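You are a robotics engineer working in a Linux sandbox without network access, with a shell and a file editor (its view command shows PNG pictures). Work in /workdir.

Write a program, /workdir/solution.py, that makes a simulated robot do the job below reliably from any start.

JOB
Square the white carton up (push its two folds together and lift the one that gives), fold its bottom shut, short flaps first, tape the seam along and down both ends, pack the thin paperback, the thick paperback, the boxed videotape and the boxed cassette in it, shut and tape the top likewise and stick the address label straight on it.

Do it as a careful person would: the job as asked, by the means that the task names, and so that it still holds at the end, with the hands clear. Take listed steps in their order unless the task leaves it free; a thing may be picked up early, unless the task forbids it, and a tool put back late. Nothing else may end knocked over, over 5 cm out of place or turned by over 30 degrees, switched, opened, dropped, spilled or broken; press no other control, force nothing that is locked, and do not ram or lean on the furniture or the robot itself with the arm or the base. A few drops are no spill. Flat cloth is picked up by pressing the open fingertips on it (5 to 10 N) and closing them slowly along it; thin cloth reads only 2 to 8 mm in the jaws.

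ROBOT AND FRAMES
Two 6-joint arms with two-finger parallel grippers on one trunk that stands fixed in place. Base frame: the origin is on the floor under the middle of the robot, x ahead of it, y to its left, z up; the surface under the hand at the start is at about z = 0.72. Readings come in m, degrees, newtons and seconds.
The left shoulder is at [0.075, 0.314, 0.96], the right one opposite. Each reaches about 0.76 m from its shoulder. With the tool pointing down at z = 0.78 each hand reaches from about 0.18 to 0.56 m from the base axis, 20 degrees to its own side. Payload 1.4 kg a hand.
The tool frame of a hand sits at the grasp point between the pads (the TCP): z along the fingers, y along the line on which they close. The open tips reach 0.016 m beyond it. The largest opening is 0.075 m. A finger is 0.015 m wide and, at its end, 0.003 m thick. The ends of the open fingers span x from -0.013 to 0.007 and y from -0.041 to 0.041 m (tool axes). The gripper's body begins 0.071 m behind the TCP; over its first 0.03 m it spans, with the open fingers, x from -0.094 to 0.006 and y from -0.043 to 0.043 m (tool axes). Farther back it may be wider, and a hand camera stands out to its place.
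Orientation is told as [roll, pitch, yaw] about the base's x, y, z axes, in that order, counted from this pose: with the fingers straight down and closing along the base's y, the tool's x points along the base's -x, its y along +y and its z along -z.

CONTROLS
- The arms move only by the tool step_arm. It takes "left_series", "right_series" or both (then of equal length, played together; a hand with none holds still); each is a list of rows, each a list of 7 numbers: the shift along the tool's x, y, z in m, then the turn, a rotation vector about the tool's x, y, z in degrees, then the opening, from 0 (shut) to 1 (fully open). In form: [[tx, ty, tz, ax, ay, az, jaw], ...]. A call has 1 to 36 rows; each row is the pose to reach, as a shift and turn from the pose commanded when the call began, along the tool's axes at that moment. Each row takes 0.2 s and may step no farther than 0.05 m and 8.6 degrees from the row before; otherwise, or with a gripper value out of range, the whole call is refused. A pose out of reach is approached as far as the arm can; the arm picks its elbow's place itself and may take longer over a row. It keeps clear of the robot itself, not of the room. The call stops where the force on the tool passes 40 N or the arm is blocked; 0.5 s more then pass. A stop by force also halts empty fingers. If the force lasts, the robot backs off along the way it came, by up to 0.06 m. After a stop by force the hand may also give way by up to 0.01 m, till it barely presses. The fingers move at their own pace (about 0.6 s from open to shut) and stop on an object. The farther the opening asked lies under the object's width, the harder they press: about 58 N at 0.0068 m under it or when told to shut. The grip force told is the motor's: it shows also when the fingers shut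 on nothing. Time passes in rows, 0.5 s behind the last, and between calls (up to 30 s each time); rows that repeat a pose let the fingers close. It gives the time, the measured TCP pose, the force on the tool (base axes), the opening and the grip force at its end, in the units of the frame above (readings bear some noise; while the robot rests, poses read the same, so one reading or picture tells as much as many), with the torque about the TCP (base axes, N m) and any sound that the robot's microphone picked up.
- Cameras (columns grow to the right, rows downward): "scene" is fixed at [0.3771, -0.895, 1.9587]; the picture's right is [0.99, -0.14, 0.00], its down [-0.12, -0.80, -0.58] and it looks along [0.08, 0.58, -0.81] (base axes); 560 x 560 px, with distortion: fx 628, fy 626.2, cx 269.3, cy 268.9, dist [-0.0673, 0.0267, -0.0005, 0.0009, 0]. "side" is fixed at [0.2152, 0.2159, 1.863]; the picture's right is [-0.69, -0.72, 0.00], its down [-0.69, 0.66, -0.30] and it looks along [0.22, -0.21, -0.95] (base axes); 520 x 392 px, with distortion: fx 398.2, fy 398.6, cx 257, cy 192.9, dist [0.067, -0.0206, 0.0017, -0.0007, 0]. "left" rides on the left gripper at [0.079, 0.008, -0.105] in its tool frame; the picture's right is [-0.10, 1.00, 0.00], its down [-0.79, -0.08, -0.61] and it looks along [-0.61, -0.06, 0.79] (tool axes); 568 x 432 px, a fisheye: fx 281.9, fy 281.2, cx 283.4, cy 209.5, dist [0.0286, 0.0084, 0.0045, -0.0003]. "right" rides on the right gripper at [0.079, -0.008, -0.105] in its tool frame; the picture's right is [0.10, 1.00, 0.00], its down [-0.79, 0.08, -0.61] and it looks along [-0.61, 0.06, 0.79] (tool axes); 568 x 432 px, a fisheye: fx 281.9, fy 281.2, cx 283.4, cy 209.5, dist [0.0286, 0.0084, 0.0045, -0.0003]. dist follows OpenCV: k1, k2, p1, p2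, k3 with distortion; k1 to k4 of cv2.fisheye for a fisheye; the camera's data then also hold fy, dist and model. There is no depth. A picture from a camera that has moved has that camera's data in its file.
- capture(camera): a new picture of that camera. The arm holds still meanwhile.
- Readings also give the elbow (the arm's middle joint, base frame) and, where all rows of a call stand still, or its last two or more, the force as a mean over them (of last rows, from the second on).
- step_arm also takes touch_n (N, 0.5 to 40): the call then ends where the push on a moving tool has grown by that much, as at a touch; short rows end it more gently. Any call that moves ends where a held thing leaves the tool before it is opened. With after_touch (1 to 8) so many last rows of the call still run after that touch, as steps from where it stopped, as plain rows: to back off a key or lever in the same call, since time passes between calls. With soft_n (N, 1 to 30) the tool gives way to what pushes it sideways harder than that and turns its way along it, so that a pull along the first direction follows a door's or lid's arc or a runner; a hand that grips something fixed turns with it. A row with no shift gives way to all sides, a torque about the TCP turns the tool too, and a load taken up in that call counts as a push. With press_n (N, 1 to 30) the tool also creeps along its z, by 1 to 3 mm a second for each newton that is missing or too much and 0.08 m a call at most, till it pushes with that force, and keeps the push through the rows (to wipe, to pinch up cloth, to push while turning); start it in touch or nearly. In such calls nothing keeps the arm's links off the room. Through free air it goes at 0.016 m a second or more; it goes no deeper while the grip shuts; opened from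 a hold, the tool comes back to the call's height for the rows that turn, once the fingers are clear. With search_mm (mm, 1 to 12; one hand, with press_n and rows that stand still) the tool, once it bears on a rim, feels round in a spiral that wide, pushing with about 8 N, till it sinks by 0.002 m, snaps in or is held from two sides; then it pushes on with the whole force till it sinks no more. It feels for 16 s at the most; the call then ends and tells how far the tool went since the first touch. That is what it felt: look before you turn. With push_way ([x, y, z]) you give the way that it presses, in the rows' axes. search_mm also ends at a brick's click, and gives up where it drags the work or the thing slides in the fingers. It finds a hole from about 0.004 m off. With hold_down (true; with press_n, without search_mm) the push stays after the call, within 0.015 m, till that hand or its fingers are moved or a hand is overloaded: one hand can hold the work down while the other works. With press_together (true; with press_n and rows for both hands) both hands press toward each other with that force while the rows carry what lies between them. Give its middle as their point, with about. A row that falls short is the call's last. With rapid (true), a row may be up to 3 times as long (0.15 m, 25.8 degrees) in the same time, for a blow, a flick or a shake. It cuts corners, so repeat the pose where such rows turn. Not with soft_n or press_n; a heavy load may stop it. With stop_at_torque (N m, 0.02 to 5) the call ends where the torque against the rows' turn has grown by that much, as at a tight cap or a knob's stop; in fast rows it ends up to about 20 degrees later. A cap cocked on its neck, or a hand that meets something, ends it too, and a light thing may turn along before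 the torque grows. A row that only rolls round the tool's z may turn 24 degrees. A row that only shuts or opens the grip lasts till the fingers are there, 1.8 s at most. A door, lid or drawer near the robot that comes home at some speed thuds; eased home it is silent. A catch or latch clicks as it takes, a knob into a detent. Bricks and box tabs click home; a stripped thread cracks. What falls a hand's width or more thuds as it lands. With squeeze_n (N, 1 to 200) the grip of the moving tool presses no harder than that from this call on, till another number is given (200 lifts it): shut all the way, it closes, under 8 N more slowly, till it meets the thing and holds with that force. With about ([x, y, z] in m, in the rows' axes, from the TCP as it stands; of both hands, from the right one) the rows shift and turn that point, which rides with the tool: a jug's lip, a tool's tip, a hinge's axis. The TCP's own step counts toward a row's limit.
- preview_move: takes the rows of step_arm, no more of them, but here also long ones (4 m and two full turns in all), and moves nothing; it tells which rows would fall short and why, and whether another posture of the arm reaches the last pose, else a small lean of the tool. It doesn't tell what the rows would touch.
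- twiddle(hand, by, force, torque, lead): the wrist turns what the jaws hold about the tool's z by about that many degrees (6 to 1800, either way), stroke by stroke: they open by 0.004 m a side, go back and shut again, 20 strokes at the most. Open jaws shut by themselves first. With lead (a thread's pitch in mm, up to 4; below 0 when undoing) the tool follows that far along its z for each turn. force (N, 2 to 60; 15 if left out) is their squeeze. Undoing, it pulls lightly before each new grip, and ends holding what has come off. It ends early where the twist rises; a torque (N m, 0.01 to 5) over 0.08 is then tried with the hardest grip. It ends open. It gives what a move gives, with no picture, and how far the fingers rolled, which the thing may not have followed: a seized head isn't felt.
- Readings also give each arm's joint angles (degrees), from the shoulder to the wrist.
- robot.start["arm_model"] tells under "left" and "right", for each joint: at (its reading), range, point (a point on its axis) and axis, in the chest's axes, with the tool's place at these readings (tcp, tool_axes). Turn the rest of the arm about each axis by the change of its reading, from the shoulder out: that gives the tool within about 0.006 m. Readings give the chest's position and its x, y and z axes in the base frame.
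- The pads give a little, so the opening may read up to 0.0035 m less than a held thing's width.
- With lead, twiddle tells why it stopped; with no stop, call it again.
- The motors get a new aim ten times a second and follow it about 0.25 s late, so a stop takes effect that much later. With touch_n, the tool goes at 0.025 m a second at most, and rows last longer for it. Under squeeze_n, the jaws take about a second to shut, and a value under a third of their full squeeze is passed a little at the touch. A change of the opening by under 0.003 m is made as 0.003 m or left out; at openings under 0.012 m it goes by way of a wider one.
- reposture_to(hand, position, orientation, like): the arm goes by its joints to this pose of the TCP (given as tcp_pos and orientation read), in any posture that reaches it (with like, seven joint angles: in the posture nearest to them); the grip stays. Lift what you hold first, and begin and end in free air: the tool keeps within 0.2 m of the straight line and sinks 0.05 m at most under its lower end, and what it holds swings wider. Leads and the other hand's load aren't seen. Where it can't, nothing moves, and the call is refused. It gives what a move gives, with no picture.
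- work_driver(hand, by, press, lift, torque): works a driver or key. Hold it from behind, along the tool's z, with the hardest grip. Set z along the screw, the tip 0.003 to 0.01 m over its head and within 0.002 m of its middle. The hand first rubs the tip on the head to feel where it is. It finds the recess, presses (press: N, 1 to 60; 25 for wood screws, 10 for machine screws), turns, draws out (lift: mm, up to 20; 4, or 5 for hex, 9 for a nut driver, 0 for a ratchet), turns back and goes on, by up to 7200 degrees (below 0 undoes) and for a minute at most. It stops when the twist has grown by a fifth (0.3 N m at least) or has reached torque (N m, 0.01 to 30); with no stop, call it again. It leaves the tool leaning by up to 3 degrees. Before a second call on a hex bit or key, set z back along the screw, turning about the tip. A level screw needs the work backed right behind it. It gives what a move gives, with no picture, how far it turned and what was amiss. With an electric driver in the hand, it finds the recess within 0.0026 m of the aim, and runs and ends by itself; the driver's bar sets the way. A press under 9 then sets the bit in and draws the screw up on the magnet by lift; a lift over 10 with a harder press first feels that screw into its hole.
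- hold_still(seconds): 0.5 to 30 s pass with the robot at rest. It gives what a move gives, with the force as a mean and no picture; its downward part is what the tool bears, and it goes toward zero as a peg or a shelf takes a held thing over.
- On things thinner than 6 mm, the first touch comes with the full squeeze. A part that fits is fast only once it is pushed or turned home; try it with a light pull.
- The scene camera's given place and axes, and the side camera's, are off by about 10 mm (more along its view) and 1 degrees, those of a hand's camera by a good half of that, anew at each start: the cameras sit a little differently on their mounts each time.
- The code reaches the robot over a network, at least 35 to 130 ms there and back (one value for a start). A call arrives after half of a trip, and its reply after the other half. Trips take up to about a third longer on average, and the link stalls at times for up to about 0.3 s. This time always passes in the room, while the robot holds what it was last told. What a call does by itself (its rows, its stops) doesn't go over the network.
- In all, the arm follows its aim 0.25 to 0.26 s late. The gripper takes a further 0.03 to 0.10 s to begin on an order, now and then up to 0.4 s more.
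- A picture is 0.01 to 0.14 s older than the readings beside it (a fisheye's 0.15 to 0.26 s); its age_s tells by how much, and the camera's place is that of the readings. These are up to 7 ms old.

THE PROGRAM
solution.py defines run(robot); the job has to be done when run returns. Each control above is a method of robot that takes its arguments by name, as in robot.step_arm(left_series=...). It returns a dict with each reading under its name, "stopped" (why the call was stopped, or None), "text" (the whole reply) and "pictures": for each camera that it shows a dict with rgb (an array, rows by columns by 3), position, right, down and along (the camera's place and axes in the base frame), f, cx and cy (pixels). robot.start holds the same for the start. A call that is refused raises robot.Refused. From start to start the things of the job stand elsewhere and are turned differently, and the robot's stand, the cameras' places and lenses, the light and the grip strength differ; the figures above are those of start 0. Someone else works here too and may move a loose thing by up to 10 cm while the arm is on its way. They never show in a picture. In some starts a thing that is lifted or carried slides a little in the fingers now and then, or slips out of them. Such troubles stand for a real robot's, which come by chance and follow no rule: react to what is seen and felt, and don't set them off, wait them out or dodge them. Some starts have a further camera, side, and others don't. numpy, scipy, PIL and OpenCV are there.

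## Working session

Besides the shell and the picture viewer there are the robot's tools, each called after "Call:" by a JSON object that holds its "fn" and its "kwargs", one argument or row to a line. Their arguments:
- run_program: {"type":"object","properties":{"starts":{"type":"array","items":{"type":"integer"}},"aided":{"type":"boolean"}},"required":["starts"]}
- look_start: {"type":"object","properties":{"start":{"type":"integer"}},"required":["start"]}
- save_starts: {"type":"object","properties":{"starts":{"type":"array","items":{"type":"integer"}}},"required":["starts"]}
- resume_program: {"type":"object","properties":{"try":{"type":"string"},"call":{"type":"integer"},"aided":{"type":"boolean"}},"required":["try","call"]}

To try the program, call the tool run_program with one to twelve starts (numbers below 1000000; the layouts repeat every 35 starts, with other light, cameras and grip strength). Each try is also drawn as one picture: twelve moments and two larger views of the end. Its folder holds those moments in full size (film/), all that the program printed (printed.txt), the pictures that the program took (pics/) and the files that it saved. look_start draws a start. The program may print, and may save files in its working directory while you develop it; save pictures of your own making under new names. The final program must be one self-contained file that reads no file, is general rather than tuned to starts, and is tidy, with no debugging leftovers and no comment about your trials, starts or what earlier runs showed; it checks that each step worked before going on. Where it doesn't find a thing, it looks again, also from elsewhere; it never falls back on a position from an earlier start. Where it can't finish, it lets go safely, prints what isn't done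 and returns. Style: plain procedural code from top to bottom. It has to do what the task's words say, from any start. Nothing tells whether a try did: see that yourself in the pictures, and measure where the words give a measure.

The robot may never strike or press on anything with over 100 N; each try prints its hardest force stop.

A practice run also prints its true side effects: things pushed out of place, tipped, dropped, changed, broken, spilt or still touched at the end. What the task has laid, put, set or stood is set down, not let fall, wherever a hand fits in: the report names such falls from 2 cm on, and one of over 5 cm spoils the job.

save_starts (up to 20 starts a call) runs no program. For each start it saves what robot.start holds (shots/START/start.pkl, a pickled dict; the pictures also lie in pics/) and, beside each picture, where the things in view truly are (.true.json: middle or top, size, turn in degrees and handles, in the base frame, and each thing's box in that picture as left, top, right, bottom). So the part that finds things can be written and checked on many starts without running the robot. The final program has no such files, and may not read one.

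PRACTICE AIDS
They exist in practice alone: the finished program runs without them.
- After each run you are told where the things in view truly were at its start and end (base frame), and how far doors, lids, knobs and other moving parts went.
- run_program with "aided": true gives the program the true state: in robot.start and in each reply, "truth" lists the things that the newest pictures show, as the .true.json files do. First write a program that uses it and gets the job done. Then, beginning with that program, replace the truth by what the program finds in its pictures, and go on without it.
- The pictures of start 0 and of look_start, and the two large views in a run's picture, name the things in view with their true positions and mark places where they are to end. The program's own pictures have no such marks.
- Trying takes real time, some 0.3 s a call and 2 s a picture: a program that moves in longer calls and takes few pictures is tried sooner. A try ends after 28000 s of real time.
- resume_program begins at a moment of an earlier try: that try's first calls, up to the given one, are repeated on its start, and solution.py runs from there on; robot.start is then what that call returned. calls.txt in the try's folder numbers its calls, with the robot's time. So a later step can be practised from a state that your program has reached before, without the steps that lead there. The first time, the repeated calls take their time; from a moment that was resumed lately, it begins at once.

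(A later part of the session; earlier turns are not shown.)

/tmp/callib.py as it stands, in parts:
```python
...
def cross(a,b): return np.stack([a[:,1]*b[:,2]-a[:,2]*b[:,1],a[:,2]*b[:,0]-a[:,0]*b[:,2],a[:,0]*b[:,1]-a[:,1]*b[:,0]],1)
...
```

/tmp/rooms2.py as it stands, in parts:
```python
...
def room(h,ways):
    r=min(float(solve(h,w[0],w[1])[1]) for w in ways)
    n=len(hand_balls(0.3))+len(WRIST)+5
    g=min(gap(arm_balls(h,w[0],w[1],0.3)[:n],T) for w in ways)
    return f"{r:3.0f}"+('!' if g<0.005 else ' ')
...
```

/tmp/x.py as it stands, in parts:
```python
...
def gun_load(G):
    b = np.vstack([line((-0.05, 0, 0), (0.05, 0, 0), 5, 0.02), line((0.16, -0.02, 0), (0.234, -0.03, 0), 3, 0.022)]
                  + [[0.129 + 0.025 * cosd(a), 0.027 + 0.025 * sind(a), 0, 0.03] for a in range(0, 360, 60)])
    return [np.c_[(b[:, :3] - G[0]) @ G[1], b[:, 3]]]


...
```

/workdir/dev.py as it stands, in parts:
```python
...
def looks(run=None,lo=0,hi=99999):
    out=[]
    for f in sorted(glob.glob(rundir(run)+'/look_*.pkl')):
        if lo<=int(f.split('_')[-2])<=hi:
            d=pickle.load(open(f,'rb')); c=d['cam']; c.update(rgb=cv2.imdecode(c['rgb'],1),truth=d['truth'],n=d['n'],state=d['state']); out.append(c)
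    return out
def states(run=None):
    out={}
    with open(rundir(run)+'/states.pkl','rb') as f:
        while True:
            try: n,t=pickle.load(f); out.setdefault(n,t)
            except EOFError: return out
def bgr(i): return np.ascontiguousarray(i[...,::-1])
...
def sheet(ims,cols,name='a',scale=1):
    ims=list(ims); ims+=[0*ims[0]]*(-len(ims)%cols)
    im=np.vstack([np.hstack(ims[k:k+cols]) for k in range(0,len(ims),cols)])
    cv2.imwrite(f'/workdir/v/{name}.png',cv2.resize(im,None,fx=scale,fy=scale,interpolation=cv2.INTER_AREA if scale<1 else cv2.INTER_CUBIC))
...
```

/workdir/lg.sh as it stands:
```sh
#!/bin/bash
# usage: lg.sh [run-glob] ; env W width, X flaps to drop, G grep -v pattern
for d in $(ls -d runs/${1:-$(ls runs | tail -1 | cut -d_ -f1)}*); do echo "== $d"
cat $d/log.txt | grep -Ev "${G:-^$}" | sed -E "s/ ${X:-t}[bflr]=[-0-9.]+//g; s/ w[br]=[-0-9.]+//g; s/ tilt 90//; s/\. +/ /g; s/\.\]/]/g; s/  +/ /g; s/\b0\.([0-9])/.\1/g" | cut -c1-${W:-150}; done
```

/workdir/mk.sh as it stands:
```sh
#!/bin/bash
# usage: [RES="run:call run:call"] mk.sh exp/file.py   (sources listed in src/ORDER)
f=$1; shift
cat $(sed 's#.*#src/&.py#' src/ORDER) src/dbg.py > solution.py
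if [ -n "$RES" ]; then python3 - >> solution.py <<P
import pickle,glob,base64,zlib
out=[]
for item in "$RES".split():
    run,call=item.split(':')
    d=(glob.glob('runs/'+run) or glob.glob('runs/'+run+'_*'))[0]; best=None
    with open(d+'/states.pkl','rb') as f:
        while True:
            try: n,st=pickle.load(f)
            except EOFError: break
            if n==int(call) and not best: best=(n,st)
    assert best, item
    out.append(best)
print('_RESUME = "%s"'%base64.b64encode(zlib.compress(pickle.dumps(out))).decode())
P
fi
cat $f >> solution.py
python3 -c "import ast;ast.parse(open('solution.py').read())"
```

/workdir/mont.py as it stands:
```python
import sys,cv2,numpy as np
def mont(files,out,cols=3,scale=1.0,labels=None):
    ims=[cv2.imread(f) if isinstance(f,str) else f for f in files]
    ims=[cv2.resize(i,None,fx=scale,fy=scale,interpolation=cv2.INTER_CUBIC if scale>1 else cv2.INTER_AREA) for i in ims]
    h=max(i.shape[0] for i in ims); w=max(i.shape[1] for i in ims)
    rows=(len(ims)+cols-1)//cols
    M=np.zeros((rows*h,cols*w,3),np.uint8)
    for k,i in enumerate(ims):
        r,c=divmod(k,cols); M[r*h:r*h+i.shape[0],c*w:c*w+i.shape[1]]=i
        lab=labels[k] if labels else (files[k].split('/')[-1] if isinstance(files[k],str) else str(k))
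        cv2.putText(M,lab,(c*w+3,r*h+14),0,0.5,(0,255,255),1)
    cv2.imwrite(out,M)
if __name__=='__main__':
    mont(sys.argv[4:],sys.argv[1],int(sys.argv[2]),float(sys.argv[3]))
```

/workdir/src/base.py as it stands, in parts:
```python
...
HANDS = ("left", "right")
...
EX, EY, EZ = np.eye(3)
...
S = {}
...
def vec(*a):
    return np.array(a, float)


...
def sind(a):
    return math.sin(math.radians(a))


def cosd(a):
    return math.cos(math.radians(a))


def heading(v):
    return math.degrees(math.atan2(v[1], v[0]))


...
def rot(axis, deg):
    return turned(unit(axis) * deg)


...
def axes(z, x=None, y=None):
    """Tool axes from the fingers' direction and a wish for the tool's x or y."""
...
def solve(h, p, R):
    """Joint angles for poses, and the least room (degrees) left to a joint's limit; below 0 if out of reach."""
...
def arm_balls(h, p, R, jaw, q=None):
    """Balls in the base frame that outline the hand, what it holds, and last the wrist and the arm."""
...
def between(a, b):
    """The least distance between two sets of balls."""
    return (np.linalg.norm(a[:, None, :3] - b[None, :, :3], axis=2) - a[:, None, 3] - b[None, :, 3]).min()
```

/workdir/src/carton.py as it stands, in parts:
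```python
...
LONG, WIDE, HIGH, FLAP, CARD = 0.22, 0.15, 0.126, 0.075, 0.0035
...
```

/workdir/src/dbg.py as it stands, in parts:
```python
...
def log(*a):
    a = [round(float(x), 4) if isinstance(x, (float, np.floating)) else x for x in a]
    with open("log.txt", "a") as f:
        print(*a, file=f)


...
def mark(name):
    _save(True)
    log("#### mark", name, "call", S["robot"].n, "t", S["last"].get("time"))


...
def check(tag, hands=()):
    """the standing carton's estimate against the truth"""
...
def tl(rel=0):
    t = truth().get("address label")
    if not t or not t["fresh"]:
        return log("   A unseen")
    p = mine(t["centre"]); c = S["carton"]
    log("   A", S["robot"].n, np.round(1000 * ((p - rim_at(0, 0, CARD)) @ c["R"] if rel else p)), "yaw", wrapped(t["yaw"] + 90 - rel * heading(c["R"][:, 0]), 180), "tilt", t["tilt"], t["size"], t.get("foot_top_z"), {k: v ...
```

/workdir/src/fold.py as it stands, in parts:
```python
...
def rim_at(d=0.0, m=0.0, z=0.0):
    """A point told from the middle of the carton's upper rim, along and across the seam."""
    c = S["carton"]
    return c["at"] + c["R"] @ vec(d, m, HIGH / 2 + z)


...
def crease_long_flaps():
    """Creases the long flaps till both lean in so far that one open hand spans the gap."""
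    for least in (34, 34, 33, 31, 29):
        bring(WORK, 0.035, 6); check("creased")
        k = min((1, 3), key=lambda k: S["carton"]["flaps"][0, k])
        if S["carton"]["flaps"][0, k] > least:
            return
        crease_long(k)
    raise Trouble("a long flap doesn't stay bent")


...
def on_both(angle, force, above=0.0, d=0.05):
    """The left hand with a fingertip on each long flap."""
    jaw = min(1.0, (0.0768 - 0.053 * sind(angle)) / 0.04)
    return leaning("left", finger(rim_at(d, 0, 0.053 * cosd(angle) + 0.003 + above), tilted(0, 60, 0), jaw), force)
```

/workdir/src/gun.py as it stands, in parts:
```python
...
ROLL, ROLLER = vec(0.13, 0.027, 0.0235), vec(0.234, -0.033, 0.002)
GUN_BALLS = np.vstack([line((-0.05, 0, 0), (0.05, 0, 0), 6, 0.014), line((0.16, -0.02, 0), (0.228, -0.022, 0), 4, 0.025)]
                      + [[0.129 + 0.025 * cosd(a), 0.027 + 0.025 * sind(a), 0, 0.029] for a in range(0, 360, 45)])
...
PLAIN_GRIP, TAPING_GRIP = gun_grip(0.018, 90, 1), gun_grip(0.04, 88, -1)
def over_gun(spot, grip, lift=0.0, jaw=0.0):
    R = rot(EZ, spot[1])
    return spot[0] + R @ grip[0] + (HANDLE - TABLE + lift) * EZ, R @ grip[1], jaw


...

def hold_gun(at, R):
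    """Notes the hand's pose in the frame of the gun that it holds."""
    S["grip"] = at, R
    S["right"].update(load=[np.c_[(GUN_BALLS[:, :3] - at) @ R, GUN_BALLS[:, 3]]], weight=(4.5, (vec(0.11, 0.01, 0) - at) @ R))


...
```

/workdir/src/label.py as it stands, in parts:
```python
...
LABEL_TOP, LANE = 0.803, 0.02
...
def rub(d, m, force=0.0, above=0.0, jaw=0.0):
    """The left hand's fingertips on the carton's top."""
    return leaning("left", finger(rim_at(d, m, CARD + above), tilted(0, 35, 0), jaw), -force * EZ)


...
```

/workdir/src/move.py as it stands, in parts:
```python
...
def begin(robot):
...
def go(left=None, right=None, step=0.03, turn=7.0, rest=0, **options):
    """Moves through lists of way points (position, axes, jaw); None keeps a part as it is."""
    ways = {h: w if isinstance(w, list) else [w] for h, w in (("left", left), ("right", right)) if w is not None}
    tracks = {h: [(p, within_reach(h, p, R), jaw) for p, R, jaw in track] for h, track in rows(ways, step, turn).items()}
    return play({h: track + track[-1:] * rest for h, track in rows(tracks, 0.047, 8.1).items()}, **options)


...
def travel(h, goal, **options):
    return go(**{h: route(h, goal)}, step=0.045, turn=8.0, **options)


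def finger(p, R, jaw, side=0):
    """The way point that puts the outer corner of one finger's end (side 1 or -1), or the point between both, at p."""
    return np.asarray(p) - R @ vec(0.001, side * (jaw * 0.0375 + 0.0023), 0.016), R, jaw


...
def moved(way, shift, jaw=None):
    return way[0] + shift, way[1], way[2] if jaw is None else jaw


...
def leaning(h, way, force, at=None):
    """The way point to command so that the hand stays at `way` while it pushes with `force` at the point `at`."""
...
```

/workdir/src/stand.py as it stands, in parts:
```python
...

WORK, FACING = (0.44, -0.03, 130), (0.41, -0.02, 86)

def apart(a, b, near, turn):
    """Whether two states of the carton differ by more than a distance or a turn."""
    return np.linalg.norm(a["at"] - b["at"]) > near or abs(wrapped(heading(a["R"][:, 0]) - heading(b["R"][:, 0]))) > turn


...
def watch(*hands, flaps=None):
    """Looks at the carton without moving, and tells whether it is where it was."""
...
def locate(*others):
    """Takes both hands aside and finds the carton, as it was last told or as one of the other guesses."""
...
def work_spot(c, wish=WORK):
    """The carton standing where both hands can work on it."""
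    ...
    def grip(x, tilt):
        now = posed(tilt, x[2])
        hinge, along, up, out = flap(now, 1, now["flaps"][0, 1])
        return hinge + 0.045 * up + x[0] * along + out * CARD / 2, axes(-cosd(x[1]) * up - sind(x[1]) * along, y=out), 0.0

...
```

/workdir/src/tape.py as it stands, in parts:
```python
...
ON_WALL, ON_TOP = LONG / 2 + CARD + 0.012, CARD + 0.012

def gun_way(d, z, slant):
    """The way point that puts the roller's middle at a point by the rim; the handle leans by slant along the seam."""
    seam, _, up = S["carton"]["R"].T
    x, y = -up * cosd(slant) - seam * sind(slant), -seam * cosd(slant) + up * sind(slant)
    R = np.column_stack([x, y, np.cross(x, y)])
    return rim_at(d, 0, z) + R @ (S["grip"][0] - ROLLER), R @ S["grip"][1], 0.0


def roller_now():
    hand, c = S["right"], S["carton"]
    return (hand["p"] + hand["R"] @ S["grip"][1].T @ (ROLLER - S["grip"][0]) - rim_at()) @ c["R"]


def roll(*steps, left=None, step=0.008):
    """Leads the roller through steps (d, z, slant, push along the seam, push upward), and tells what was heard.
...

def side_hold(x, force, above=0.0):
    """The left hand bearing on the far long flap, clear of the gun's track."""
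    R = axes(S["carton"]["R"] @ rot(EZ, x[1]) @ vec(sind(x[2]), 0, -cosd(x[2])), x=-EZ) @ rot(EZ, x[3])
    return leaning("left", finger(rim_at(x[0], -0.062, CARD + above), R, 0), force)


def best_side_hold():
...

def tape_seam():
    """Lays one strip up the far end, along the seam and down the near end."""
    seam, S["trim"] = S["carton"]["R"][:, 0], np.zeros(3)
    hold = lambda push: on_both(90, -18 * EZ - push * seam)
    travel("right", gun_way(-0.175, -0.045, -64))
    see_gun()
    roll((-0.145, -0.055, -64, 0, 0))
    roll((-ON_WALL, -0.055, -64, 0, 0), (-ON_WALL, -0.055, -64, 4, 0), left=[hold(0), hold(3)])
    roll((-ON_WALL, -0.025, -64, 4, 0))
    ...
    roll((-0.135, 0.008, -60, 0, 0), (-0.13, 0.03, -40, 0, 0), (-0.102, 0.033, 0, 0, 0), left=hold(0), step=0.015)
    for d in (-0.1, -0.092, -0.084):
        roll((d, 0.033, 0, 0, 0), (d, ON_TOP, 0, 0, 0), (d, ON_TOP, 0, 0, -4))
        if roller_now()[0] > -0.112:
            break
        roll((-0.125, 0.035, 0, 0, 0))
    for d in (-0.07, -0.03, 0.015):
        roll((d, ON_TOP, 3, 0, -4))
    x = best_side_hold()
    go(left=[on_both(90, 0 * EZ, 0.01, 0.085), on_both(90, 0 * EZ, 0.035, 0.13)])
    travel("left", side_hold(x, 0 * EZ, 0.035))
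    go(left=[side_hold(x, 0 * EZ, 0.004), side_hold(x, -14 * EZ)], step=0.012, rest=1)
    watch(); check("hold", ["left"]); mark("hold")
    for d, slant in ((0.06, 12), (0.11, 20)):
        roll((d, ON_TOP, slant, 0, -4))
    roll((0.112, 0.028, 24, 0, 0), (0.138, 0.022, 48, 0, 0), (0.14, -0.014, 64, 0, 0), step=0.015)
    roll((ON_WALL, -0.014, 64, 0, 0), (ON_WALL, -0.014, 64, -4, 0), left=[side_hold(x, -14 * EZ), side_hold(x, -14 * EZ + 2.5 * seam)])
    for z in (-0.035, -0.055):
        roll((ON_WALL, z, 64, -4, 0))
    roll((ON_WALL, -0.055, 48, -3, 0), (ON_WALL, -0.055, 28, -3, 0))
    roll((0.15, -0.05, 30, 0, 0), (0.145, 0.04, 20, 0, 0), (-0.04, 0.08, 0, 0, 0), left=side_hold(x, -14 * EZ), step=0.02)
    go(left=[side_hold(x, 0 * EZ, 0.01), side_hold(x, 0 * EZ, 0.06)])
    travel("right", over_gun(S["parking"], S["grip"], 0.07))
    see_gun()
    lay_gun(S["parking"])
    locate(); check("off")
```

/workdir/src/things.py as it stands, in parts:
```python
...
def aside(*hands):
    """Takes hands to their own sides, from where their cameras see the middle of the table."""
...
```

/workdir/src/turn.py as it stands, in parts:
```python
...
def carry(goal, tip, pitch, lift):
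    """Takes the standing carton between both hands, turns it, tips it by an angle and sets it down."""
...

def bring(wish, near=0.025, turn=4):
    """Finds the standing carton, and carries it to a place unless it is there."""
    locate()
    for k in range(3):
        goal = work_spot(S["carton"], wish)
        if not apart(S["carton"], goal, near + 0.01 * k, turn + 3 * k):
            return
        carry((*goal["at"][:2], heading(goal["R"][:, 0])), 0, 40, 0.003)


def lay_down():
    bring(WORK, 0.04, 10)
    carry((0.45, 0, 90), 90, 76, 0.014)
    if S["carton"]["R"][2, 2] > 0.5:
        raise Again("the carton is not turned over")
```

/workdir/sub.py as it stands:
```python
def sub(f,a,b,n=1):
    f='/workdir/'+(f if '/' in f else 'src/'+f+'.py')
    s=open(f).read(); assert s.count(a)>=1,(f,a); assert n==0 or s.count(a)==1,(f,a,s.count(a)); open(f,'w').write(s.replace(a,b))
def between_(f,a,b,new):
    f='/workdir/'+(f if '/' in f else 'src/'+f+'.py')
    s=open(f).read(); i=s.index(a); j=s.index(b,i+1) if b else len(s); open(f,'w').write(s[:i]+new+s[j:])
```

```bash
cd /workdir; cat > /tmp/e.py <<'E'
exec(open('/workdir/sub.py').read())
between_('tape','def gun_way(','def roller_now','''def gun_way(d, z, slant, grip=None):
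    """The way point that puts the roller's middle at a point by the rim; the handle leans by slant along the seam."""
    (seam, _, up), grip = S["carton"]["R"].T, grip or S["grip"]
    x, y = -up * cosd(slant) - seam * sind(slant), -seam * cosd(slant) + up * sind(slant)
    R = np.column_stack([x, y, np.cross(x, y)])
    return rim_at(d, 0, z) + R @ (grip[0] - ROLLER), R @ grip[1], 0.0


''')
between_('tape','def side_hold(','def tape_seam','''def side_hold(force, above=0.0, jaw=0.0):
    """The left hand bearing on the far long flap, clear of the gun's track."""
    R = axes(S["carton"]["R"] @ rot(EZ, 150) @ vec(sind(68), 0, -cosd(68)), x=-EZ) @ rot(EZ, -79)
    return leaning("left", finger(rim_at(0.085, -0.062, CARD + above), R, jaw), force)


def room_to_tape():
    """The least room that the right arm with the gun would have in its joints, and to the left arm."""
    hold, gun, least = arm_balls("left", *side_hold(-14 * EZ)), gun_load(*TAPING_GRIP), 1.0
    for point in ((-0.175, -0.045, -64), (0.14, -0.014, 56), (ON_WALL, -0.055, 56)):
        p, R, _ = gun_way(*point, TAPING_GRIP)
        balls = np.vstack([arm_balls("right", p, R, 0.3), np.c_[p + gun[:, :3] @ R.T, gun[:, 3]]])
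        least = min(least, solve("right", p, R)[1] / 700, between(hold, balls))
    return least


''')
between_('tape','    x = best_side_hold()','    travel("right", over_gun(S["parking"]','''    go(left=[on_both(90, 0 * EZ, 0.01, 0.085), on_both(90, 0 * EZ, 0.035, 0.13)])
    travel("left", side_hold(0 * EZ, 0.035))
    go(left=[side_hold(0 * EZ, 0.004), side_hold(-14 * EZ)], step=0.012, rest=1)
    watch(); check("hold", ["left"]); mark("hold")
    for d, slant in ((0.06, 12), (0.11, 20)):
        roll((d, ON_TOP, slant, 0, -4))
    roll((0.112, 0.028, 24, 0, 0), (0.138, 0.022, 42, 0, 0), (0.14, -0.014, 56, 0, 0), step=0.015)
    roll((ON_WALL, -0.014, 56, 0, 0), (ON_WALL, -0.014, 56, -4, 0), left=[side_hold(-14 * EZ), side_hold(-14 * EZ + 2.5 * seam)])
    for z in (-0.035, -0.055):
        roll((ON_WALL, z, 56, -4, 0))
    roll((ON_WALL, -0.055, 44, -3, 0), (ON_WALL, -0.055, 28, -3, 0))
    roll((0.15, -0.05, 30, 0, 0), (0.145, 0.04, 20, 0, 0), (-0.04, 0.08, 0, 0, 0), left=side_hold(-14 * EZ), step=0.02)
    free = side_hold(0 * EZ, 0.012, 0.1)
    go(left=[side_hold(0 * EZ, 0.004), free, moved(free, 0.03 * (EZ - 2 * free[1][:, 2]))], step=0.015)
''')
sub('gun','''def hold_gun(at, R):
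    """Notes the hand's pose in the frame of the gun that it holds."""
    S["grip"] = at, R
    S["right"].update(load=[np.c_[(GUN_BALLS[:, :3] - at) @ R, GUN_BALLS[:, 3]]], weight''','''def gun_load(at, R):
    return np.c_[(GUN_BALLS[:, :3] - at) @ R, GUN_BALLS[:, 3]]


def hold_gun(at, R):
    """Notes the hand's pose in the frame of the gun that it holds."""
    S["grip"] = at, R
    S["right"].update(load=[gun_load(at, R)], weight''')
between_('turn','def bring(','def lay_down','''def bring(wish, near=0.025, turn=4, room=lambda: 1.0):
    """Finds the standing carton, and carries it to a place unless it is near there and leaves the arms room."""
    locate()
    for k in range(3):
        goal = work_spot(S["carton"], wish)
        log("   bring", k, room())
        if not apart(S["carton"], goal, near + 0.01 * k, turn + 3 * k) and room() > 0.012 - 0.004 * k:
            return
        carry((*goal["at"][:2], heading(goal["R"][:, 0])), 0, 40, 0.003)


''')
sub('fold','bring(WORK, 0.035, 6); check("creased")','bring(TAPING, 0.04, 8, room_to_tape); check("creased")')
sub('stand','WORK, FACING = (0.44, -0.03, 130), (0.41, -0.02, 86)','WORK, TAPING, FACING = (0.44, -0.03, 130), (0.435, -0.04, 135), (0.41, -0.02, 86)')
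E
python3 /tmp/e.py; grep -n "see gun" runs/091_*/log.txt | awk '{$1="";print}' | cut -c1-60 | head -70 | column -c 200; cat src/see.py | sed -n 1,95p
```

```text
# ---------------------------------------------------------------- finding flat shapes

def paint(cam, kind):
    """How pale, light, blue, warm or red the pixels of a picture are."""
    if kind not in cam:
        r, g, b = np.log(cam["rgb"].astype(np.float32) + 8).transpose(2, 0, 1)
        cam.update(pale=np.minimum(r, np.minimum(g, b)), light=(r + g) / 2, blue=b - (r + g) / 2, warm=r - b, red=r - g)
    return cam[kind]


def from_above(cams, kind, points):
    """The pictures laid over each other at a table of points; nearer cameras count more."""
    total, weights = 0.0, 1e-9
    for cam in cams:
        values, seen = sample(cam, paint(cam, kind), project(cam, points))
        weight = seen / ((points - cam["at"]) ** 2).sum(2) ** 1.5
        total, weights = total + values * weight, weights + weight
    return (total / weights).astype(np.float32), np.float32(weights > 1e-6)


def oblong(x, y, length, width):
    return vec(x, y) + vec([1, 1], [-1, 1], [-1, -1], [1, -1]) * vec(length, width) / 2


def disc(x, y, radius):
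    return np.array([(x + radius * cosd(a), y + radius * sind(a)) for a in range(0, 360, 15)])


def contrast_at(cams, shapes, centre, reach, yaws, pixel):
    """The place and turn at which shapes (height, paint, weight, outline) stand out most, and how much."""
    n, k = round(reach / pixel), round(max(np.linalg.norm(s[3], axis=1).max() for s in shapes) / pixel) + 6
    steps = np.arange(-n - k, n + k + 1) * pixel
    score = np.zeros((len(yaws), 2 * n + 1, 2 * n + 1))
    for z, kind, weight, outline in shapes:
        values, seen = from_above(cams, kind, vec(*centre[:2], z) + steps[:, None, None] * EX + steps[:, None] * EY)
        around = cv2.GaussianBlur(values, (0, 0), 2) / np.maximum(cv2.GaussianBlur(seen, (0, 0), 2), 1e-3)
        detail = np.clip((values - around) * seen, -0.2, 0.2)
        for i, yaw in enumerate(yaws):
            corners = (outline @ rot(EZ, yaw)[:2, :2].T / pixel + k + 0.375)[:, ::-1]
            mask = cv2.fillConvexPoly(np.zeros((8 * k + 4, 8 * k + 4), np.uint8), np.int32(np.round(corners * 64)), 1, shift=4)
            mask = cv2.resize(np.float32(mask), (2 * k + 1, 2 * k + 1), interpolation=cv2.INTER_AREA)
            edge = mask - cv2.GaussianBlur(mask, (0, 0), 2)
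            score[i] += weight * cv2.matchTemplate(detail, edge / (edge * edge).sum(), cv2.TM_CCORR)
    i, x, y = np.unravel_index(score.argmax(), score.shape)
    return vec(centre[0] + (x - n) * pixel, centre[1] + (y - n) * pixel, TABLE), float(yaws[i]), float(score.max())


def find(cams, shapes, centre, reach, yaw=0, turn=180):
    """Searches coarsely and then finely; gives the place on the table, the turn and the contrast."""
    at, yaw, _ = contrast_at(cams, shapes, centre, reach, yaw + np.arange(-turn, turn + 1, 3), 0.004)
    at, yaw, _ = contrast_at(cams, shapes, at, 0.008, yaw + np.arange(-3, 3.1, 0.75), 0.002)
    return contrast_at(cams, shapes, at, 0.003, yaw + np.arange(-1, 1.1, 0.25), 0.001)


FLAT = [(0.73, "pale", 1.0, oblong(0, 0, 0.374, 0.276))] + [(0.73, "pale", -0.15, oblong(-0.035, y, 0.006, 0.07)) for y in (-0.1, 0.1)]
GUN = [(0.782, "warm", 0.3, disc(0.129, 0.027, 0.053)), (0.784, "blue", 0.3, disc(0.129, 0.027, 0.036)),
       (0.765, "blue", 1.0, oblong(0, 0, 0.122, 0.026))]
LABEL = [(0.803, "pale", 1.0, oblong(0, 0, 0.114, 0.076))]
ITEMS = {"thin paperback": dict(size=(0.176, 0.02, 0.108), slot=-0.084, paint=("pale", -1.0), weight=2.0, depth=0.022, lane=(-0.02, -0.03, 0.008, -0.002, 0)),
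         "thick paperback": dict(size=(0.178, 0.03, 0.11), slot=-0.028, paint=("blue", 1.0), weight=3.0, depth=0.022, lane=(0.012, -0.03, 0.008, -0.002, 0)),
         "boxed videotape": dict(size=(0.19, 0.027, 0.105), slot=0.031, paint=("pale", 0.7), weight=2.5, depth=0.022, lane=(0.018, -0.008, 0.008, -0.002, 0)),
         "boxed cassette": dict(size=(0.109, 0.017, 0.07), slot=0.084, paint=("red", 1.0), weight=0.8, depth=0.015, lane=(0.04, 0.051, 0.045, 0.012, 12))}
RACK_FLOOR = 0.728


def spine(name, y=0.0):
    item = ITEMS[name]
    return (RACK_FLOOR + item["size"][2], *item["paint"], oblong(0, y, *item["size"][:2]))


def lettering(cam, name, pose, reach=0):
    """The fine detail on an item's spine and so many millimetres round it, and where that is in view."""
    size = ITEMS[name]["size"]
    xs, ys = (np.arange(-n, n + 1) / 1000 for n in (int(500 * s) - 1 + reach for s in size[:2]))
    points = pose[0] + (xs[:, None, None] * EX + ys[:, None] * EY + size[2] / 2 * EZ) @ pose[1].T
    values, seen = sample(cam, paint(cam, "light"), project(cam, points))
    seen = cv2.erode(np.float32(seen), np.ones((3, 3)))
    fine, broad = (cv2.GaussianBlur(values * seen, (0, 0), 1, sigmaY=s) / np.maximum(cv2.GaussianBlur(seen, (0, 0), 1, sigmaY=s), 1e-3) for s in (0.8, 4))
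    return np.clip(fine - broad, -0.2, 0.2) * seen, seen


def recognise(cam, name, poses, reach):
    """The pose, shifted by up to reach millimetres, at which an item's spine looks most as it did before; and how much."""
    best = (poses[0], 0.0)
    for at, R in poses:
        detail, seen = lettering(cam, name, (at, R), reach)
        for known in (S["spines"][name], S["spines"][name][::-1, ::-1].copy()):
            product, here, there = (cv2.matchTemplate(a, b, cv2.TM_CCORR) for a, b in (
                (detail, known), (detail ** 2, np.ones_like(known)), (seen, known ** 2)))
            likeness = product / np.sqrt(np.maximum(here, 0.5) * np.maximum(there, 0.3 * (known ** 2).sum()))
            i, j = np.unravel_index(likeness.argmax(), likeness.shape)
            best = max(best, ((at + R @ vec(i - reach, j - reach, 0) / 1000, R), float(likeness[i, j])), key=lambda b: b[1])
    return bestbash: column: command not found
```

```bash
cd /workdir; grep -h "see gun" runs/091_start[045]/log.txt | sed -E 's/ +/ /g; s/ see gun//' | paste - - - - | cut -c1-170; grep -n "mark" runs/091_start4/log.txt | tail -4;  grep -n "mark" runs/091_start5/log.txt | tail -4; W=190 ./lg.sh 091_start4 | tail -22
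```

```text
 [ -1.2 -0.4 -26.7] 0.6684 0.0218	 [ 0.7 -0.6 -2.9] 0.473 0.0218	 [ 0.4 -0.6 -1.1] 0.4611 0.0218	 [-4.3 -1.2 8.7] 0.6111 0.0218
 [-0.6 -0.4 -1.6] 0.6242 0.0218	 [ 0.3 -0.4 -0.4] 0.5723 0.0218	 [ 0.1 -0.5 -0.1] 0.5921 0.0218	 [ 0. -0.9 -0. ] 0.6431 0.0218
 [-0.8 -0.5 0.9] 0.6243 0.0218	 [ 0.5 -0.7 -0.7] 0.6441 0.0218	 [-0.3 -0.9 0.5] 0.6232 0.0218	 [-1.5 -0.2 -0.9] 0.6167 0.0218
 [ 1. -0.5 -1.3] 0.5723 0.0218	 [ 0.1 -0.5 -0.1] 0.5933 0.0218	 [-0.6 -0.7 0.6] 0.6271 0.0218	 [ 0.4 -0.9 -0.5] 0.6041 0.0218
 [-0. -0.3 0. ] 0.6117 0.0218	 [-0.5 -0.5 0.8] 0.6358 0.0218	 [ 0.9 0. -2.6] 0.6982 0.0218	 [ 0. 0. -0.] 0.579 0.0218
 [ 0.2 0.1 -0.1] 0.5909 0.0218	 [-0.3 0. 0.1] 0.6179 0.0218	 [-1. 0.6 1. ] 0.6347 0.0218	 [ 0.8 0.4 -0.8] 0.6264 0.0218
 [-0.2 0.6 0.2] 0.6935 0.0218	 [ 1.2 0.1 -2.3] 0.6802 0.0218	 [ 0.5 0. -0.6] 0.5432 0.0218	 [ 0. 0. -0.] 0.5368 0.0218
 [-0.5 0.1 0.4] 0.6185 0.0218	 [ 0. 0.3 -0. ] 0.6117 0.0218	 [-0. 1. -0.1] 0.6215 0.0218	 [0.2 1.1 0.1] 0.6941 0.0218
267:#### mark top taped call 627 t 917.4
272:#### mark gun back call 639 t 934.4
283:#### mark peeled call 675 t 988.1
287:#### mark label call 702 t 1026.1
269:#### mark top taped call 645 t 946.7
274:#### mark gun back call 658 t 967.4
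285:#### mark peeled call 691 t 1016.1
289:#### mark label call 721 t 1058.7
 [off] t=917.4 n=627 at [451 -21 784] az 131.9 sh 90 fl [90 87 90 81] seen .79 | err [-1 0 -1] -.1 | b90 f90 l90 l90 r90
#### mark top taped call 627 t 917.4
 find gun [ .257 -.405] 40.1 .2
 room at gun .0224
 G taken n 635 handle [ 258 -404 757] 41.0 0 w .0218 grip [19 0 -4] true [18 0 -4] rot [-0 -.1 -.5] err [-1 2 -0] q [-15 23 139 20 90 -55]
 G carried .025 n 637 handle [ 368 -347 785] .0 1 w .0218 grip [19 0 -4] true [19 1 -5] rot [-0 -.8 -.4] err [ 2 -0 2] q [ -7 36 106 38 90 -7]
#### mark gun back call 639 t 934.4
 carry [ .413 -.024 86.33 37.226 40.028 -.044 29.106 31.633 -.693] .0181
 [squeezed] t=952.5 n=650 at [451 -21 784] az 132.0 sh 90 fl [90 90 90 79] seen .82 | err [-1 -0 -1] .0 | b90 f90 l90 l90 r90
 l tip [115 1 -68] err [ 23 -4 -17] rerr [-2 -7 0] F [11 2 0] w .0
 r tip [-114 3 -75] err [-25 -2 -10] rerr [-1 7 0] F [-13 -5 -1] w .0
 [carried] t=965.6 n=658 at [415 -17 785] az 86.8 sh 90 fl [90 92 90 85] seen .65 | err [ 0 -1 -0] -.2 | b90 f90 l90 l90 r90
 find label [ .396 -.469] -3.2 .39
 label (array([ .396, -.469, .72 ]), -3.25)
 A 662 [ 394 -470 803] yaw -2.0 tilt 0 [.076, .114, .0] [.802, .804] {}
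 pinch [28 0] .022
 A 675 [ 385 -471 911] yaw -3.0 tilt 41 [.076, .114, .0] [.875, .946] {}
#### mark peeled call 675 t 988.1
 A 687 [ 2 19 7] yaw .4027 tilt 0 [.076, .114, .0] [.85, .868] {}
 [labelled] t=1026.1 n=702 at [429 85 786] az 75.0 sh 89 fl [90 90 90 89] seen .77 | err [-0 -1 1] .0 | b90 f90 l90 l90 r90
 A 702 [ 1 19 -3] yaw -.0022 tilt 0 [.076, .114, .0] [.85, .85] {}
#### mark label call 702 t 1026.1
```

```bash
cd /workdir; cat > exp/t1.py <<'E'


def run(robot):
    robot = begin(robot)
    def cc(tag):
        watch("right"); check(tag, ["left"]); tl(1)
    cc("begin")
    travel("left", rub(0.03, LANE, 0, 0.03))
    go(left=[rub(0.03, LANE), rub(0.03, LANE, 5)], step=0.01, rest=2)
    cc("held")
    p, R = S["right"]["aim"]; d = S["carton"]["R"][:, 0]
    go(right=[(p + 0.005 * EZ, R, 0.17)] * 3 + [(p + 0.008 * EZ - 0.036 * d,)], step=0.008)
    aside("right")
    go(left=[rub(0.03, LANE), rub(0.03, LANE, 0, 0.025)])
    cc("free")
    for jaw in (0, 0.65):
        go(left=[rub(-0.06, LANE, 0, 0.025, jaw)], rest=1)
        go(left=[rub(-0.06, LANE, 0, 0, jaw), rub(-0.06, LANE, 6, 0, jaw)], step=0.01, rest=1)
        cc("down")
        for d in (-0.02, 0.02, 0.065):
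            go(left=rub(d, LANE, 6, 0, jaw), step=0.01)
            cc("rub")
        go(left=rub(0.065, LANE, 0, 0.025, jaw), step=0.01)
E
RES="091_start4:687" ./mk.sh exp/t1.py; ls runs | tail -2
```

```text
092_start3
093_start6
```

Call:
{"fn": "resume_program", "kwargs": {
  "try": "091_start4",
  "call": 687,
  "aided": true
}}

```text
start 4: the program ran to its end; ended at 1034 s after 50 calls; force stops 0; side effects: none; picture: runs/094_start4/film.png
truly, at the start (base frame, m): white carton middle [0.453, 0.102, 0.722], turned -101.0 degrees; thin paperback middle [0.474, 0.432, 0.782], turned -22.0 degrees; white carton inside top [0.397, 0.113, 0.798], turned -101.0 degrees; thick paperback middle [0.526, 0.411, 0.783], turned -22.0 degrees; boxed videotape middle [0.581, 0.388, 0.78], turned -22.0 degrees; boxed cassette middle [0.63, 0.368, 0.763], turned -22.0 degrees; address label middle [0.398, -0.471, 0.803], turned -92.0 degrees; white carton back bottom flap middle [0.324, -0.025, 0.731], turned to 0.0 degrees (shut 90.0, open 0.0); white carton right bottom flap middle [0.321, -0.061, 0.724], turned to -0.0 degrees (shut 90.0, open 0.0); white carton back wall middle [0.423, -0.045, 0.731], turned to 178.0 degrees (shut 90.0, open 0.0); white carton front bottom flap middle [0.353, 0.122, 0.722], turned to 0.0 degrees (shut 90.0, open 0.0); white carton right wall middle [0.416, -0.08, 0.724], turned to 2.0 degrees (shut 90.0, open 0.0); white carton left bottom flap middle [0.364, 0.155, 0.728], turned to 0.0 degrees (shut 90.0, open 0.0); white carton left wall middle [0.46, 0.136, 0.728], turned to 2.0 degrees (shut 90.0, open 0.0); white carton back top flap middle [0.523, -0.065, 0.731], turned to 0.0 degrees (shut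 90.0, open 0.0); white carton right top flap middle [0.512, -0.099, 0.724], turned to -0.0 degrees (shut 90.0, open 0.0)
truly, at the end (base frame, m): white carton middle [0.5, 0.027, 0.785], turned -103.0 degrees; thin paperback middle [0.478, 0.019, 0.781], turned -114.0 degrees; white carton inside top [0.425, 0.044, 0.728], turned -103.0 degrees; thick paperback middle [0.453, 0.021, 0.782], turned -112.0 degrees; boxed videotape middle [0.426, 0.029, 0.78], turned -114.0 degrees; address label middle [0.407, 0.048, 0.85], turned -13.0 degrees; white carton left top flap middle [0.441, 0.116, 0.844], turned to 89.8 degrees (shut 90.0, open 0.0); white carton back top flap middle [0.387, 0.052, 0.848], turned to 90.1 degrees (shut 90.0, open 0.0); white carton front top flap middle [0.463, 0.035, 0.848], turned to 90.1 degrees (shut 90.0, open 0.0); white carton left wall middle [0.449, 0.153, 0.785], turned to 89.9 degrees (shut 90.0, open 0.0); white carton back wall middle [0.35, 0.06, 0.785], turned to 90.1 degrees (shut 90.0, open 0.0); white carton right top flap middle [0.409, -0.028, 0.844], turned to 89.8 degrees (shut 90.0, open 0.0); white carton left bottom flap middle [0.441, 0.116, 0.725], turned to 89.7 degrees (shut 90.0, open 0.0); white carton back bottom flap middle [0.387, 0.052, 0.722], turned to 90.0 degrees (shut 90.0, open 0.0); white carton front bottom flap middle [0.463, 0.035, 0.722], turned to 90.0 degrees (shut 90.0, open 0.0); white carton right wall middle [0.4, -0.065, 0.785], turned to 89.9 degrees (shut 90.0, open 0.0)
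truly, parts that move: white carton back bottom flap turns from 90 (shut) to 0 (open) degrees: 0 at the start, -10.9 to 90.3 on the way, 90 at the end; white carton right bottom flap turns from 90 (shut) to 0 (open) degrees: -0 at the start, -1.1 to 120.1 on the way, 89.7 at the end; white carton back wall turns from 90 (shut) to 0 (open) degrees: 178 at the start, 45 to 178 on the way, 90.1 at the end; white carton front bottom flap turns from 90 (shut) to 0 (open) degrees: 0 at the start, -1.7 to 90.3 on the way, 90 at the end; white carton right wall turns from 90 (shut) to 0 (open) degrees: 2 at the start, 2 to 135.1 on the way, 89.9 at the end; white carton left bottom flap turns from 90 (shut) to 0 (open) degrees: 0 at the start, -0.4 to 107.5 on the way, 89.7 at the end; white carton left wall turns from 90 (shut) to 0 (open) degrees: 2 at the start, 2 to 135.1 on the way, 89.9 at the end; white carton back top flap turns from 90 (shut) to 0 (open) degrees: 0 at the start, -1.1 to 90.3 on the way, 90.1 at the end
```

```bash
cd /workdir; W=130 ./lg.sh 094 | sed -E 's/ sh [0-9]+ fl \[[^]]*\]//; s/\| b90.*//; s/ \[.076, .114, .0\]//'
```

```text
== runs/094_start4
 [begin] t=998.7 n=690 at [415 -23 786] az 87.4 seen .78 | err [-2 -2 1] -.6 
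 l tip [215 119 135] err [0 0 0] rerr [-0 1 0] F [ 0 -0 -0] w .0
 A 690 [ 5 19 7] yaw -.3517 tilt 0 [.85, .868] {}
 [held] t=1003.9 n=695 at [415 -23 786] az 87.4 seen .69 | err [-1 -2 1] .4 
 l tip [35 25 4] err [-2 0 8] rerr [-0 1 0] F [ 0 -2 11] w .0
 A 695 [ 5 20 7] yaw -.3708 tilt 0 [.85, .869] {}
 [free] t=1010.3 n=701 at [414 -22 785] az 87.2 seen .77 | err [-0 -1 0] .3 
 l tip [30 18 25] err [ 1 -1 -4] rerr [-0 0 1] F [ 0 -0 -4] w .0
 A 701 [ 1 19 -1] yaw -.2456 tilt 0 [.85, .852] {}
 [down] t=1014.0 n=706 at [414 -21 785] az 87.6 seen .83 | err [ 1 -1 0] .6 
 l tip [-58 25 4] err [-6 -0 12] rerr [-1 3 -1] F [ 6 6 10] w .0
 A 706 [ 0 19 -2] yaw -.5569 tilt 0 [.85, .85] {}
 [rub] t=1016.1 n=710 at [415 -14 785] az 86.6 seen .78 | err [ 2 -1 -0] -.4 
 l tip [-40 21 5] err [-21 -5 11] rerr [-1 5 -1] F [-6 -3 5] w .0
 A 710 [ 0 19 -1] yaw -.605 tilt 0 [.85, .85] {}
 [rub] t=1018.1 n=714 at [417 3 785] az 84.2 seen .81 | err [ 2 -1 -0] .2 
 l tip [-12 18 5] err [-21 -8 10] rerr [-2 5 -1] F [-6 -3 5] w .0
 A 714 [-1 19 -1] yaw -1.1553 tilt 0 [.85, .85] {}
 [rub] t=1020.7 n=718 at [417 13 785] az 82.3 seen .77 | err [ 1 -1 0] .3 
 l tip [42 19 3] err [-18 -6 7] rerr [-2 5 -1] F [-5 -5 5] w .0
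 A 718 [ 0 19 -2] yaw -.3193 tilt 0 [.85, .85] {}
 [down] t=1026.2 n=724 at [417 13 785] az 82.4 seen .84 | err [ 1 -1 0] .4 
 l tip [-60 26 4] err [-8 0 11] rerr [-1 2 -1] F [ 1 0 10] w .0492
 A 724 [-1 19 -2] yaw -.3747 tilt 0 [.85, .85] {}
 [rub] t=1028.0 n=728 at [419 22 786] az 81.7 seen .87 | err [ 2 -1 1] .7 
 l tip [-42 22 4] err [-21 -4 9] rerr [-1 5 -1] F [-5 -4 4] w .0492
 A 728 [-0 19 -2] yaw -.6668 tilt 0 [.85, .85] {}
 [rub] t=1030.1 n=732 at [422 41 786] az 78.6 seen .87 | err [ 2 -1 1] .6 
 l tip [-11 20 4] err [-16 -6 9] rerr [-1 4 -0] F [-4 -5 5] w .0492
 A 732 [-0 19 -2] yaw -.5668 tilt 0 [.85, .85] {}
 [rub] t=1032.5 n=736 at [421 46 786] az 78.3 seen .82 | err [2 1 1] 1.3 
 l tip [51 20 2] err [-15 -2 6] rerr [-1 5 1] F [-4 -1 2] w .0492
 A 736 [ 1 18 -3] yaw -1.3322 tilt 0 [.85, .85] {}
```

```bash
cd /workdir; cat > /tmp/a.py <<'E'
exec(open('/workdir/dev.py').read())
for r,lo,hi in (('091_start4',668,692),('091_start5',684,708)):
    st=states(r)
    print(r,[st[n]['right']['width'] for n in range(lo,hi) if n in st])
    print([ (st[n]['left']['width']) for n in range(lo,hi) if n in st and st[n]['left']['width']<0.003])
st=states('091_start4')
print(sorted({st[n][h]['width'] for n in st for h in HANDS if st[n][h]['width']<0.003}))
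ims=[]
for r,lo,hi in (('091_start4',673,675),('091_start4',699,702),('091_start5',718,721)):
    for c in looks(r,lo,hi):
        if c['name'] in('right','left'): ims.append(bgr(c['rgb']))
sheet(ims,3,scale=0.7)
E
rm -f v/a.png; python3 /tmp/a.py; cat src/cam.py
```

```text
091_start4 [0.0379, 0.0379, 0.0379, 0.0002, 0.0002, 0.0002, 0.0002, 0.0002, 0.0002, 0.0002, 0.0002, 0.0002, 0.0002, 0.0002, 0.0002, 0.0002, 0.0002, 0.0002, 0.0002, 0.0002, 0.0002, 0.0002, 0.0132, 0.0132]
[0.0, 0.0, 0.0, 0.0, 0.0, 0.0, 0.0, 0.0, 0.0, 0.0, 0.0, 0.0, 0.0, 0.0, 0.0, 0.0, 0.0, 0.0, 0.0, 0.0, 0.0, 0.0, 0.0, 0.0]
091_start5 [0.0379, 0.0379, 0.0379, 0.0002, 0.0002, 0.0002, 0.0002, 0.0002, 0.0002, 0.0002, 0.0002, 0.0002, 0.0002, 0.0002, 0.0002, 0.0002, 0.0002, 0.0002, 0.0002, 0.0002, 0.0002, 0.0002, 0.0002, 0.0002]
[0.0, 0.0, 0.0, 0.0, 0.0, 0.0, 0.0, 0.0, 0.0, 0.0, 0.0, 0.0, 0.0, 0.0, 0.0, 0.0, 0.0, 0.0, 0.0, 0.0, 0.0, 0.0, 0.0, 0.0]
[0.0, 0.0002, 0.0024, 0.0026, 0.0029]


# ---------------------------------------------------------------- cameras

def camera(name, pic):
    """A picture with its lens and its place."""
    return dict(name=name, rgb=np.asarray(pic["rgb"]), at=np.array(pic["position"], float),
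                R=square(np.column_stack([pic["right"], pic["down"], pic["along"]])),
                f=vec(pic["f"], pic.get("fy", pic["f"])), c=vec(pic["cx"], pic["cy"]),
                dist=np.array(pic["dist"], float))


def project(cam, points):
    """Pixels of points in the base frame."""
    P, k = (np.asarray(points, float) - cam["at"]) @ cam["R"], cam["dist"]
    if cam["name"] in HANDS:
        side = np.maximum(np.hypot(P[..., 0], P[..., 1]), 1e-9)
        angle = np.arctan2(side, P[..., 2])
        s = np.minimum(angle * angle, 2.0)
        xy = P[..., :2] * (angle * (1 + s * (k[0] + s * (k[1] + s * (k[2] + s * k[3])))) / side)[..., None]
    else:
        x, y = (P[..., i] / np.maximum(P[..., 2], 0.01) for i in (0, 1))
        s = np.minimum(x * x + y * y, 1.0)
        g = 1 + s * (k[0] + s * (k[1] + s * k[4]))
        xy = np.stack([x * g + 2 * k[2] * x * y + k[3] * (s + 2 * x * x), y * g + k[2] * (s + 2 * y * y) + 2 * k[3] * x * y], -1)
    return xy * cam["f"] + cam["c"]


def rays(cam, pixels):
    """The lines of sight through pixels, in the camera's axes."""
    K = np.array([[cam["f"][0], 0, cam["c"][0]], [0, cam["f"][1], cam["c"][1]], [0, 0, 1]])
    lens = cv2.fisheye if cam["name"] in HANDS else cv2
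    xy = lens.undistortPoints(np.asarray(pixels, float).reshape(-1, 1, 2), K, cam["dist"])[:, 0]
    d = np.c_[xy, np.ones(len(xy))]
    return d / np.linalg.norm(d, axis=1, keepdims=True)


def sample(cam, image, pixels):
    """An image's values at a table of pixels, and where these are in view and not hidden."""
    u, v = pixels[..., 0].astype(np.float32), pixels[..., 1].astype(np.float32)
    hidden = cv2.remap(cam["hidden"], u, v, cv2.INTER_LINEAR, borderValue=255)
    return cv2.remap(image, u, v, cv2.INTER_LINEAR), hidden == 0


def shadow(cam, balls, grow):
    """The mask of the pixels that balls hide."""
    mask = np.zeros(cam["rgb"].shape[:2], np.uint8)
    far = np.linalg.norm(balls[:, :3] - cam["at"], axis=1)
    for (u, v), d, r in zip(project(cam, balls[:, :3]), far, balls[:, 3] + grow):
        if d > r + 0.01:
            cv2.circle(mask, (int(u), int(v)), int(cam["f"][0] * r / d), 255, -1)
    return mask


def look(name):
    """A new picture, with the camera's true place and the mask of what the robot itself hides."""
    cam = camera(name, S["robot"].capture(camera=name)["pictures"][name])
    if name in HANDS:
        cam["q"] = S[name]["q"]
    if "mount" in S[name]:
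        p, R = (S[name]["p"], S[name]["R"]) if name in HANDS else (np.zeros(3), np.eye(3))
        cam["at"], cam["R"] = p + R @ S[name]["mount"][0], R @ S[name]["mount"][1]
    cam["hidden"] = np.zeros(cam["rgb"].shape[:2], np.uint8)
    for h in HANDS:
        m = S[h]
        balls = arm_balls(h, m["p"], m["R"], m["width"] / 0.075, m["q"])
        if h == name:
            cam["hidden"] |= shadow(cam, balls[:len(hand_balls(1.0))], 0.008)
        else:
            cam["hidden"] |= shadow(cam, balls, 0.015)
    return cam
```

View /workdir/v/a.png

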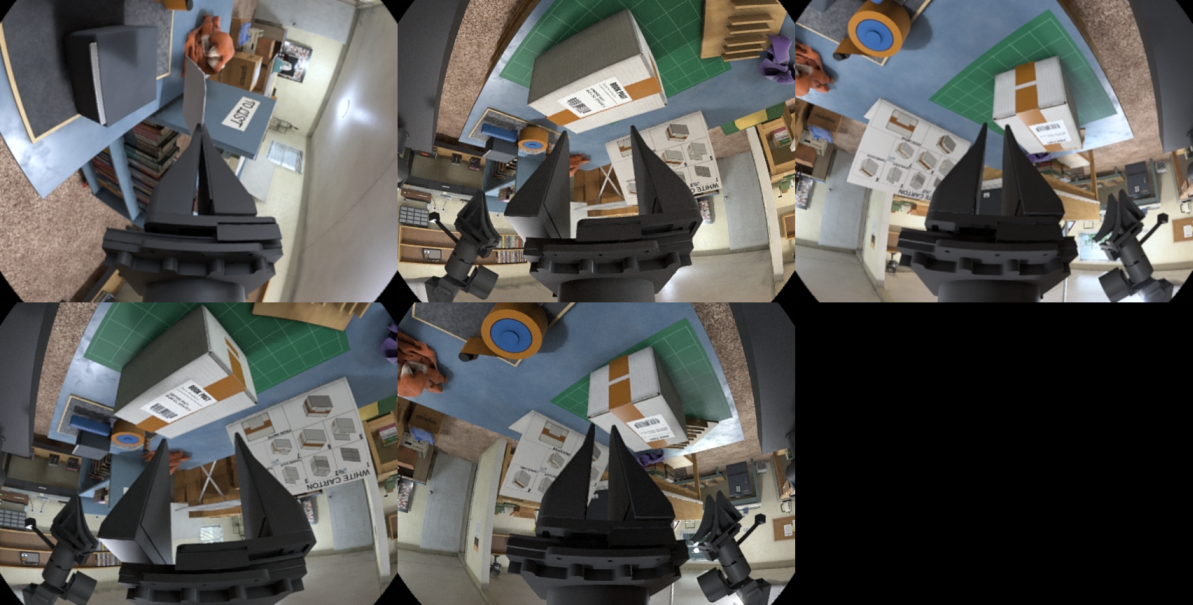

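```bash
cd /workdir; W=150 ./lg.sh 091_start4 | sed -n '/mark held/,/mark bottom taped/p' | grep -v "see gun" | head -48 | sed -E 's/ carton .*//; s/trim.*//' 
```

```text
#### mark held call 193 t 295.9
 find gun [ .263 -.402] 40.4 .3
 room at gun .0206
 G taken n 200 handle [ 262 -401 757] 40.0 0 w .0218 grip [39 0 -4] true [40 -1 -4] rot [ 0 -.1 .6] err [-2 0 0] q [-29 19 146 15 88 110]
 G lifted n 202 handle [ 263 -402 856] 41.0 1 w .0218 grip [39 0 -4] true [39 -0 -6] rot [-0 1.3 .3] err [-0 -1 -3] q [-29 -1 138 43 89 111]
 R 207 [-145 -55 -64 0 0] is [-144 2 -51] [-144 8 -48] beta -66 
 ~~ call 208 ['heard: rip']
 R 209 [-126 -55 -64 4 0] is [-125 -3 -56] [-125 5 -51] beta -66 
 ~~ call 210 ['heard: rip']
 R 211 [-126 -25 -64 4 0] is [-125 -3 -26] [-125 4 -22] beta -65 
 ~~ call 212 ['heard: rip']
 R 213 [-126 3 -62 4 0] is [-112 9 14] [-112 17 18] beta -66 
 R 216 [-102 33 0 0 0] is [-98 -6 27] [-99 1 29] beta 0 
 ~~ call 217 ['heard: rip']
 R 218 [-100 16 0 0 -4] is [-100 -2 15] [-98 3 17] beta 0 
 ~~ call 219 ['heard: rip']
 R 220 [-70 16 3 0 -4] is [-77 -3 14] [-77 3 17] beta 4 
 ~~ call 221 ['heard: rip']
 R 222 [-30 16 3 0 -4] is [-35 -0 15] [-34 7 17] beta 4 
 ~~ call 223 ['heard: rip, rip']
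 R 224 [15 16 3 0 -4] is [13 -2 14] [13 5 17] beta 5 
 side hold [ .1423 159.5491 64.1531 -83.3864] .0026
 [hold] t=343.9 n=229 at [462 -16 856] az 126.3 sh 90 fl [90 86 90 83] seen 1.00 | err [-2 -0 -3] .3 | b90 f90 l90 l90 r90
 l tip [155 -73 -33] err [0 2 3] rerr [ 1 0 -0] F [ 0 -0 1] w .0
#### mark hold call 229 t 343.9
 ~~ call 230 ['heard: rip, rip']
 R 231 [60 16 12 0 -4] is [66 4 14] [68 10 17] beta 11 
 ~~ call 232 ['heard: rip']
 R 233 [110 16 20 0 -4] is [117 13 -0] [119 19 3] beta 20 
 R 236 [140 -14 64 0 0] is [134 -0 -18] [135 4 -14] beta 65 
 R 238 [126 -14 64 -4 0] is [103 10 -4] [107 13 -0] beta 70 
 R 240 [126 -35 64 -4 0] is [101 6 -27] [104 7 -24] beta 70 
 R 242 [126 -55 64 -4 0] is [100 2 -51] [104 5 -49] beta 70 
 R 244 [126 -55 28 -3 0] is [ 93 -8 -67] [ 95 -6 -63] beta 35 
 ~~ call 245 ['heard: snap']
 R 247 [-40 80 0 0 0] is [-42 -9 74] [-40 -5 78] beta 0 
 [off] t=396.1 n=259 at [485 -51 857] az 124.8 sh 90 fl [90 84 90 80] seen .83 | err [-1 -0 -2] .8 | b90 f90 l90 l90 r90
#### mark bottom taped call 259 t 396.1
#### mark held call 561 t 819.5
 find gun [ .258 -.405] 41.6 .32
 room at gun .0223
 G taken n 568 handle [ 257 -404 757] 41.0 0 w .0218 grip [40 0 -5] true [40 -1 -5] rot [ 0 -.1 .7] err [ 1 1 -1] q [-31 19 147 15 88 108]
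 G lifted n 570 handle [ 257 -405 856] 42.0 1 w .0218 grip [38 0 -5] true [39 0 -5] rot [-0 1.3 .5] err [-2 -1 -2] q [-30 -2 139 43 89 108]
 R 575 [-145 -55 -64 0 0] is [-141 2 -53] [-140 8 -50] beta -66 
 ~~ call 576 ['heard: rip']
 R 577 [-126 -55 -64 4 0] is [-126 -2 -57] [-125 5 -52] beta -66 
 ~~ call 578 ['heard: rip']
 R 579 [-126 -25 -64 4 0] is [-125 -3 -25] [-125 6 -23] beta -65 
```

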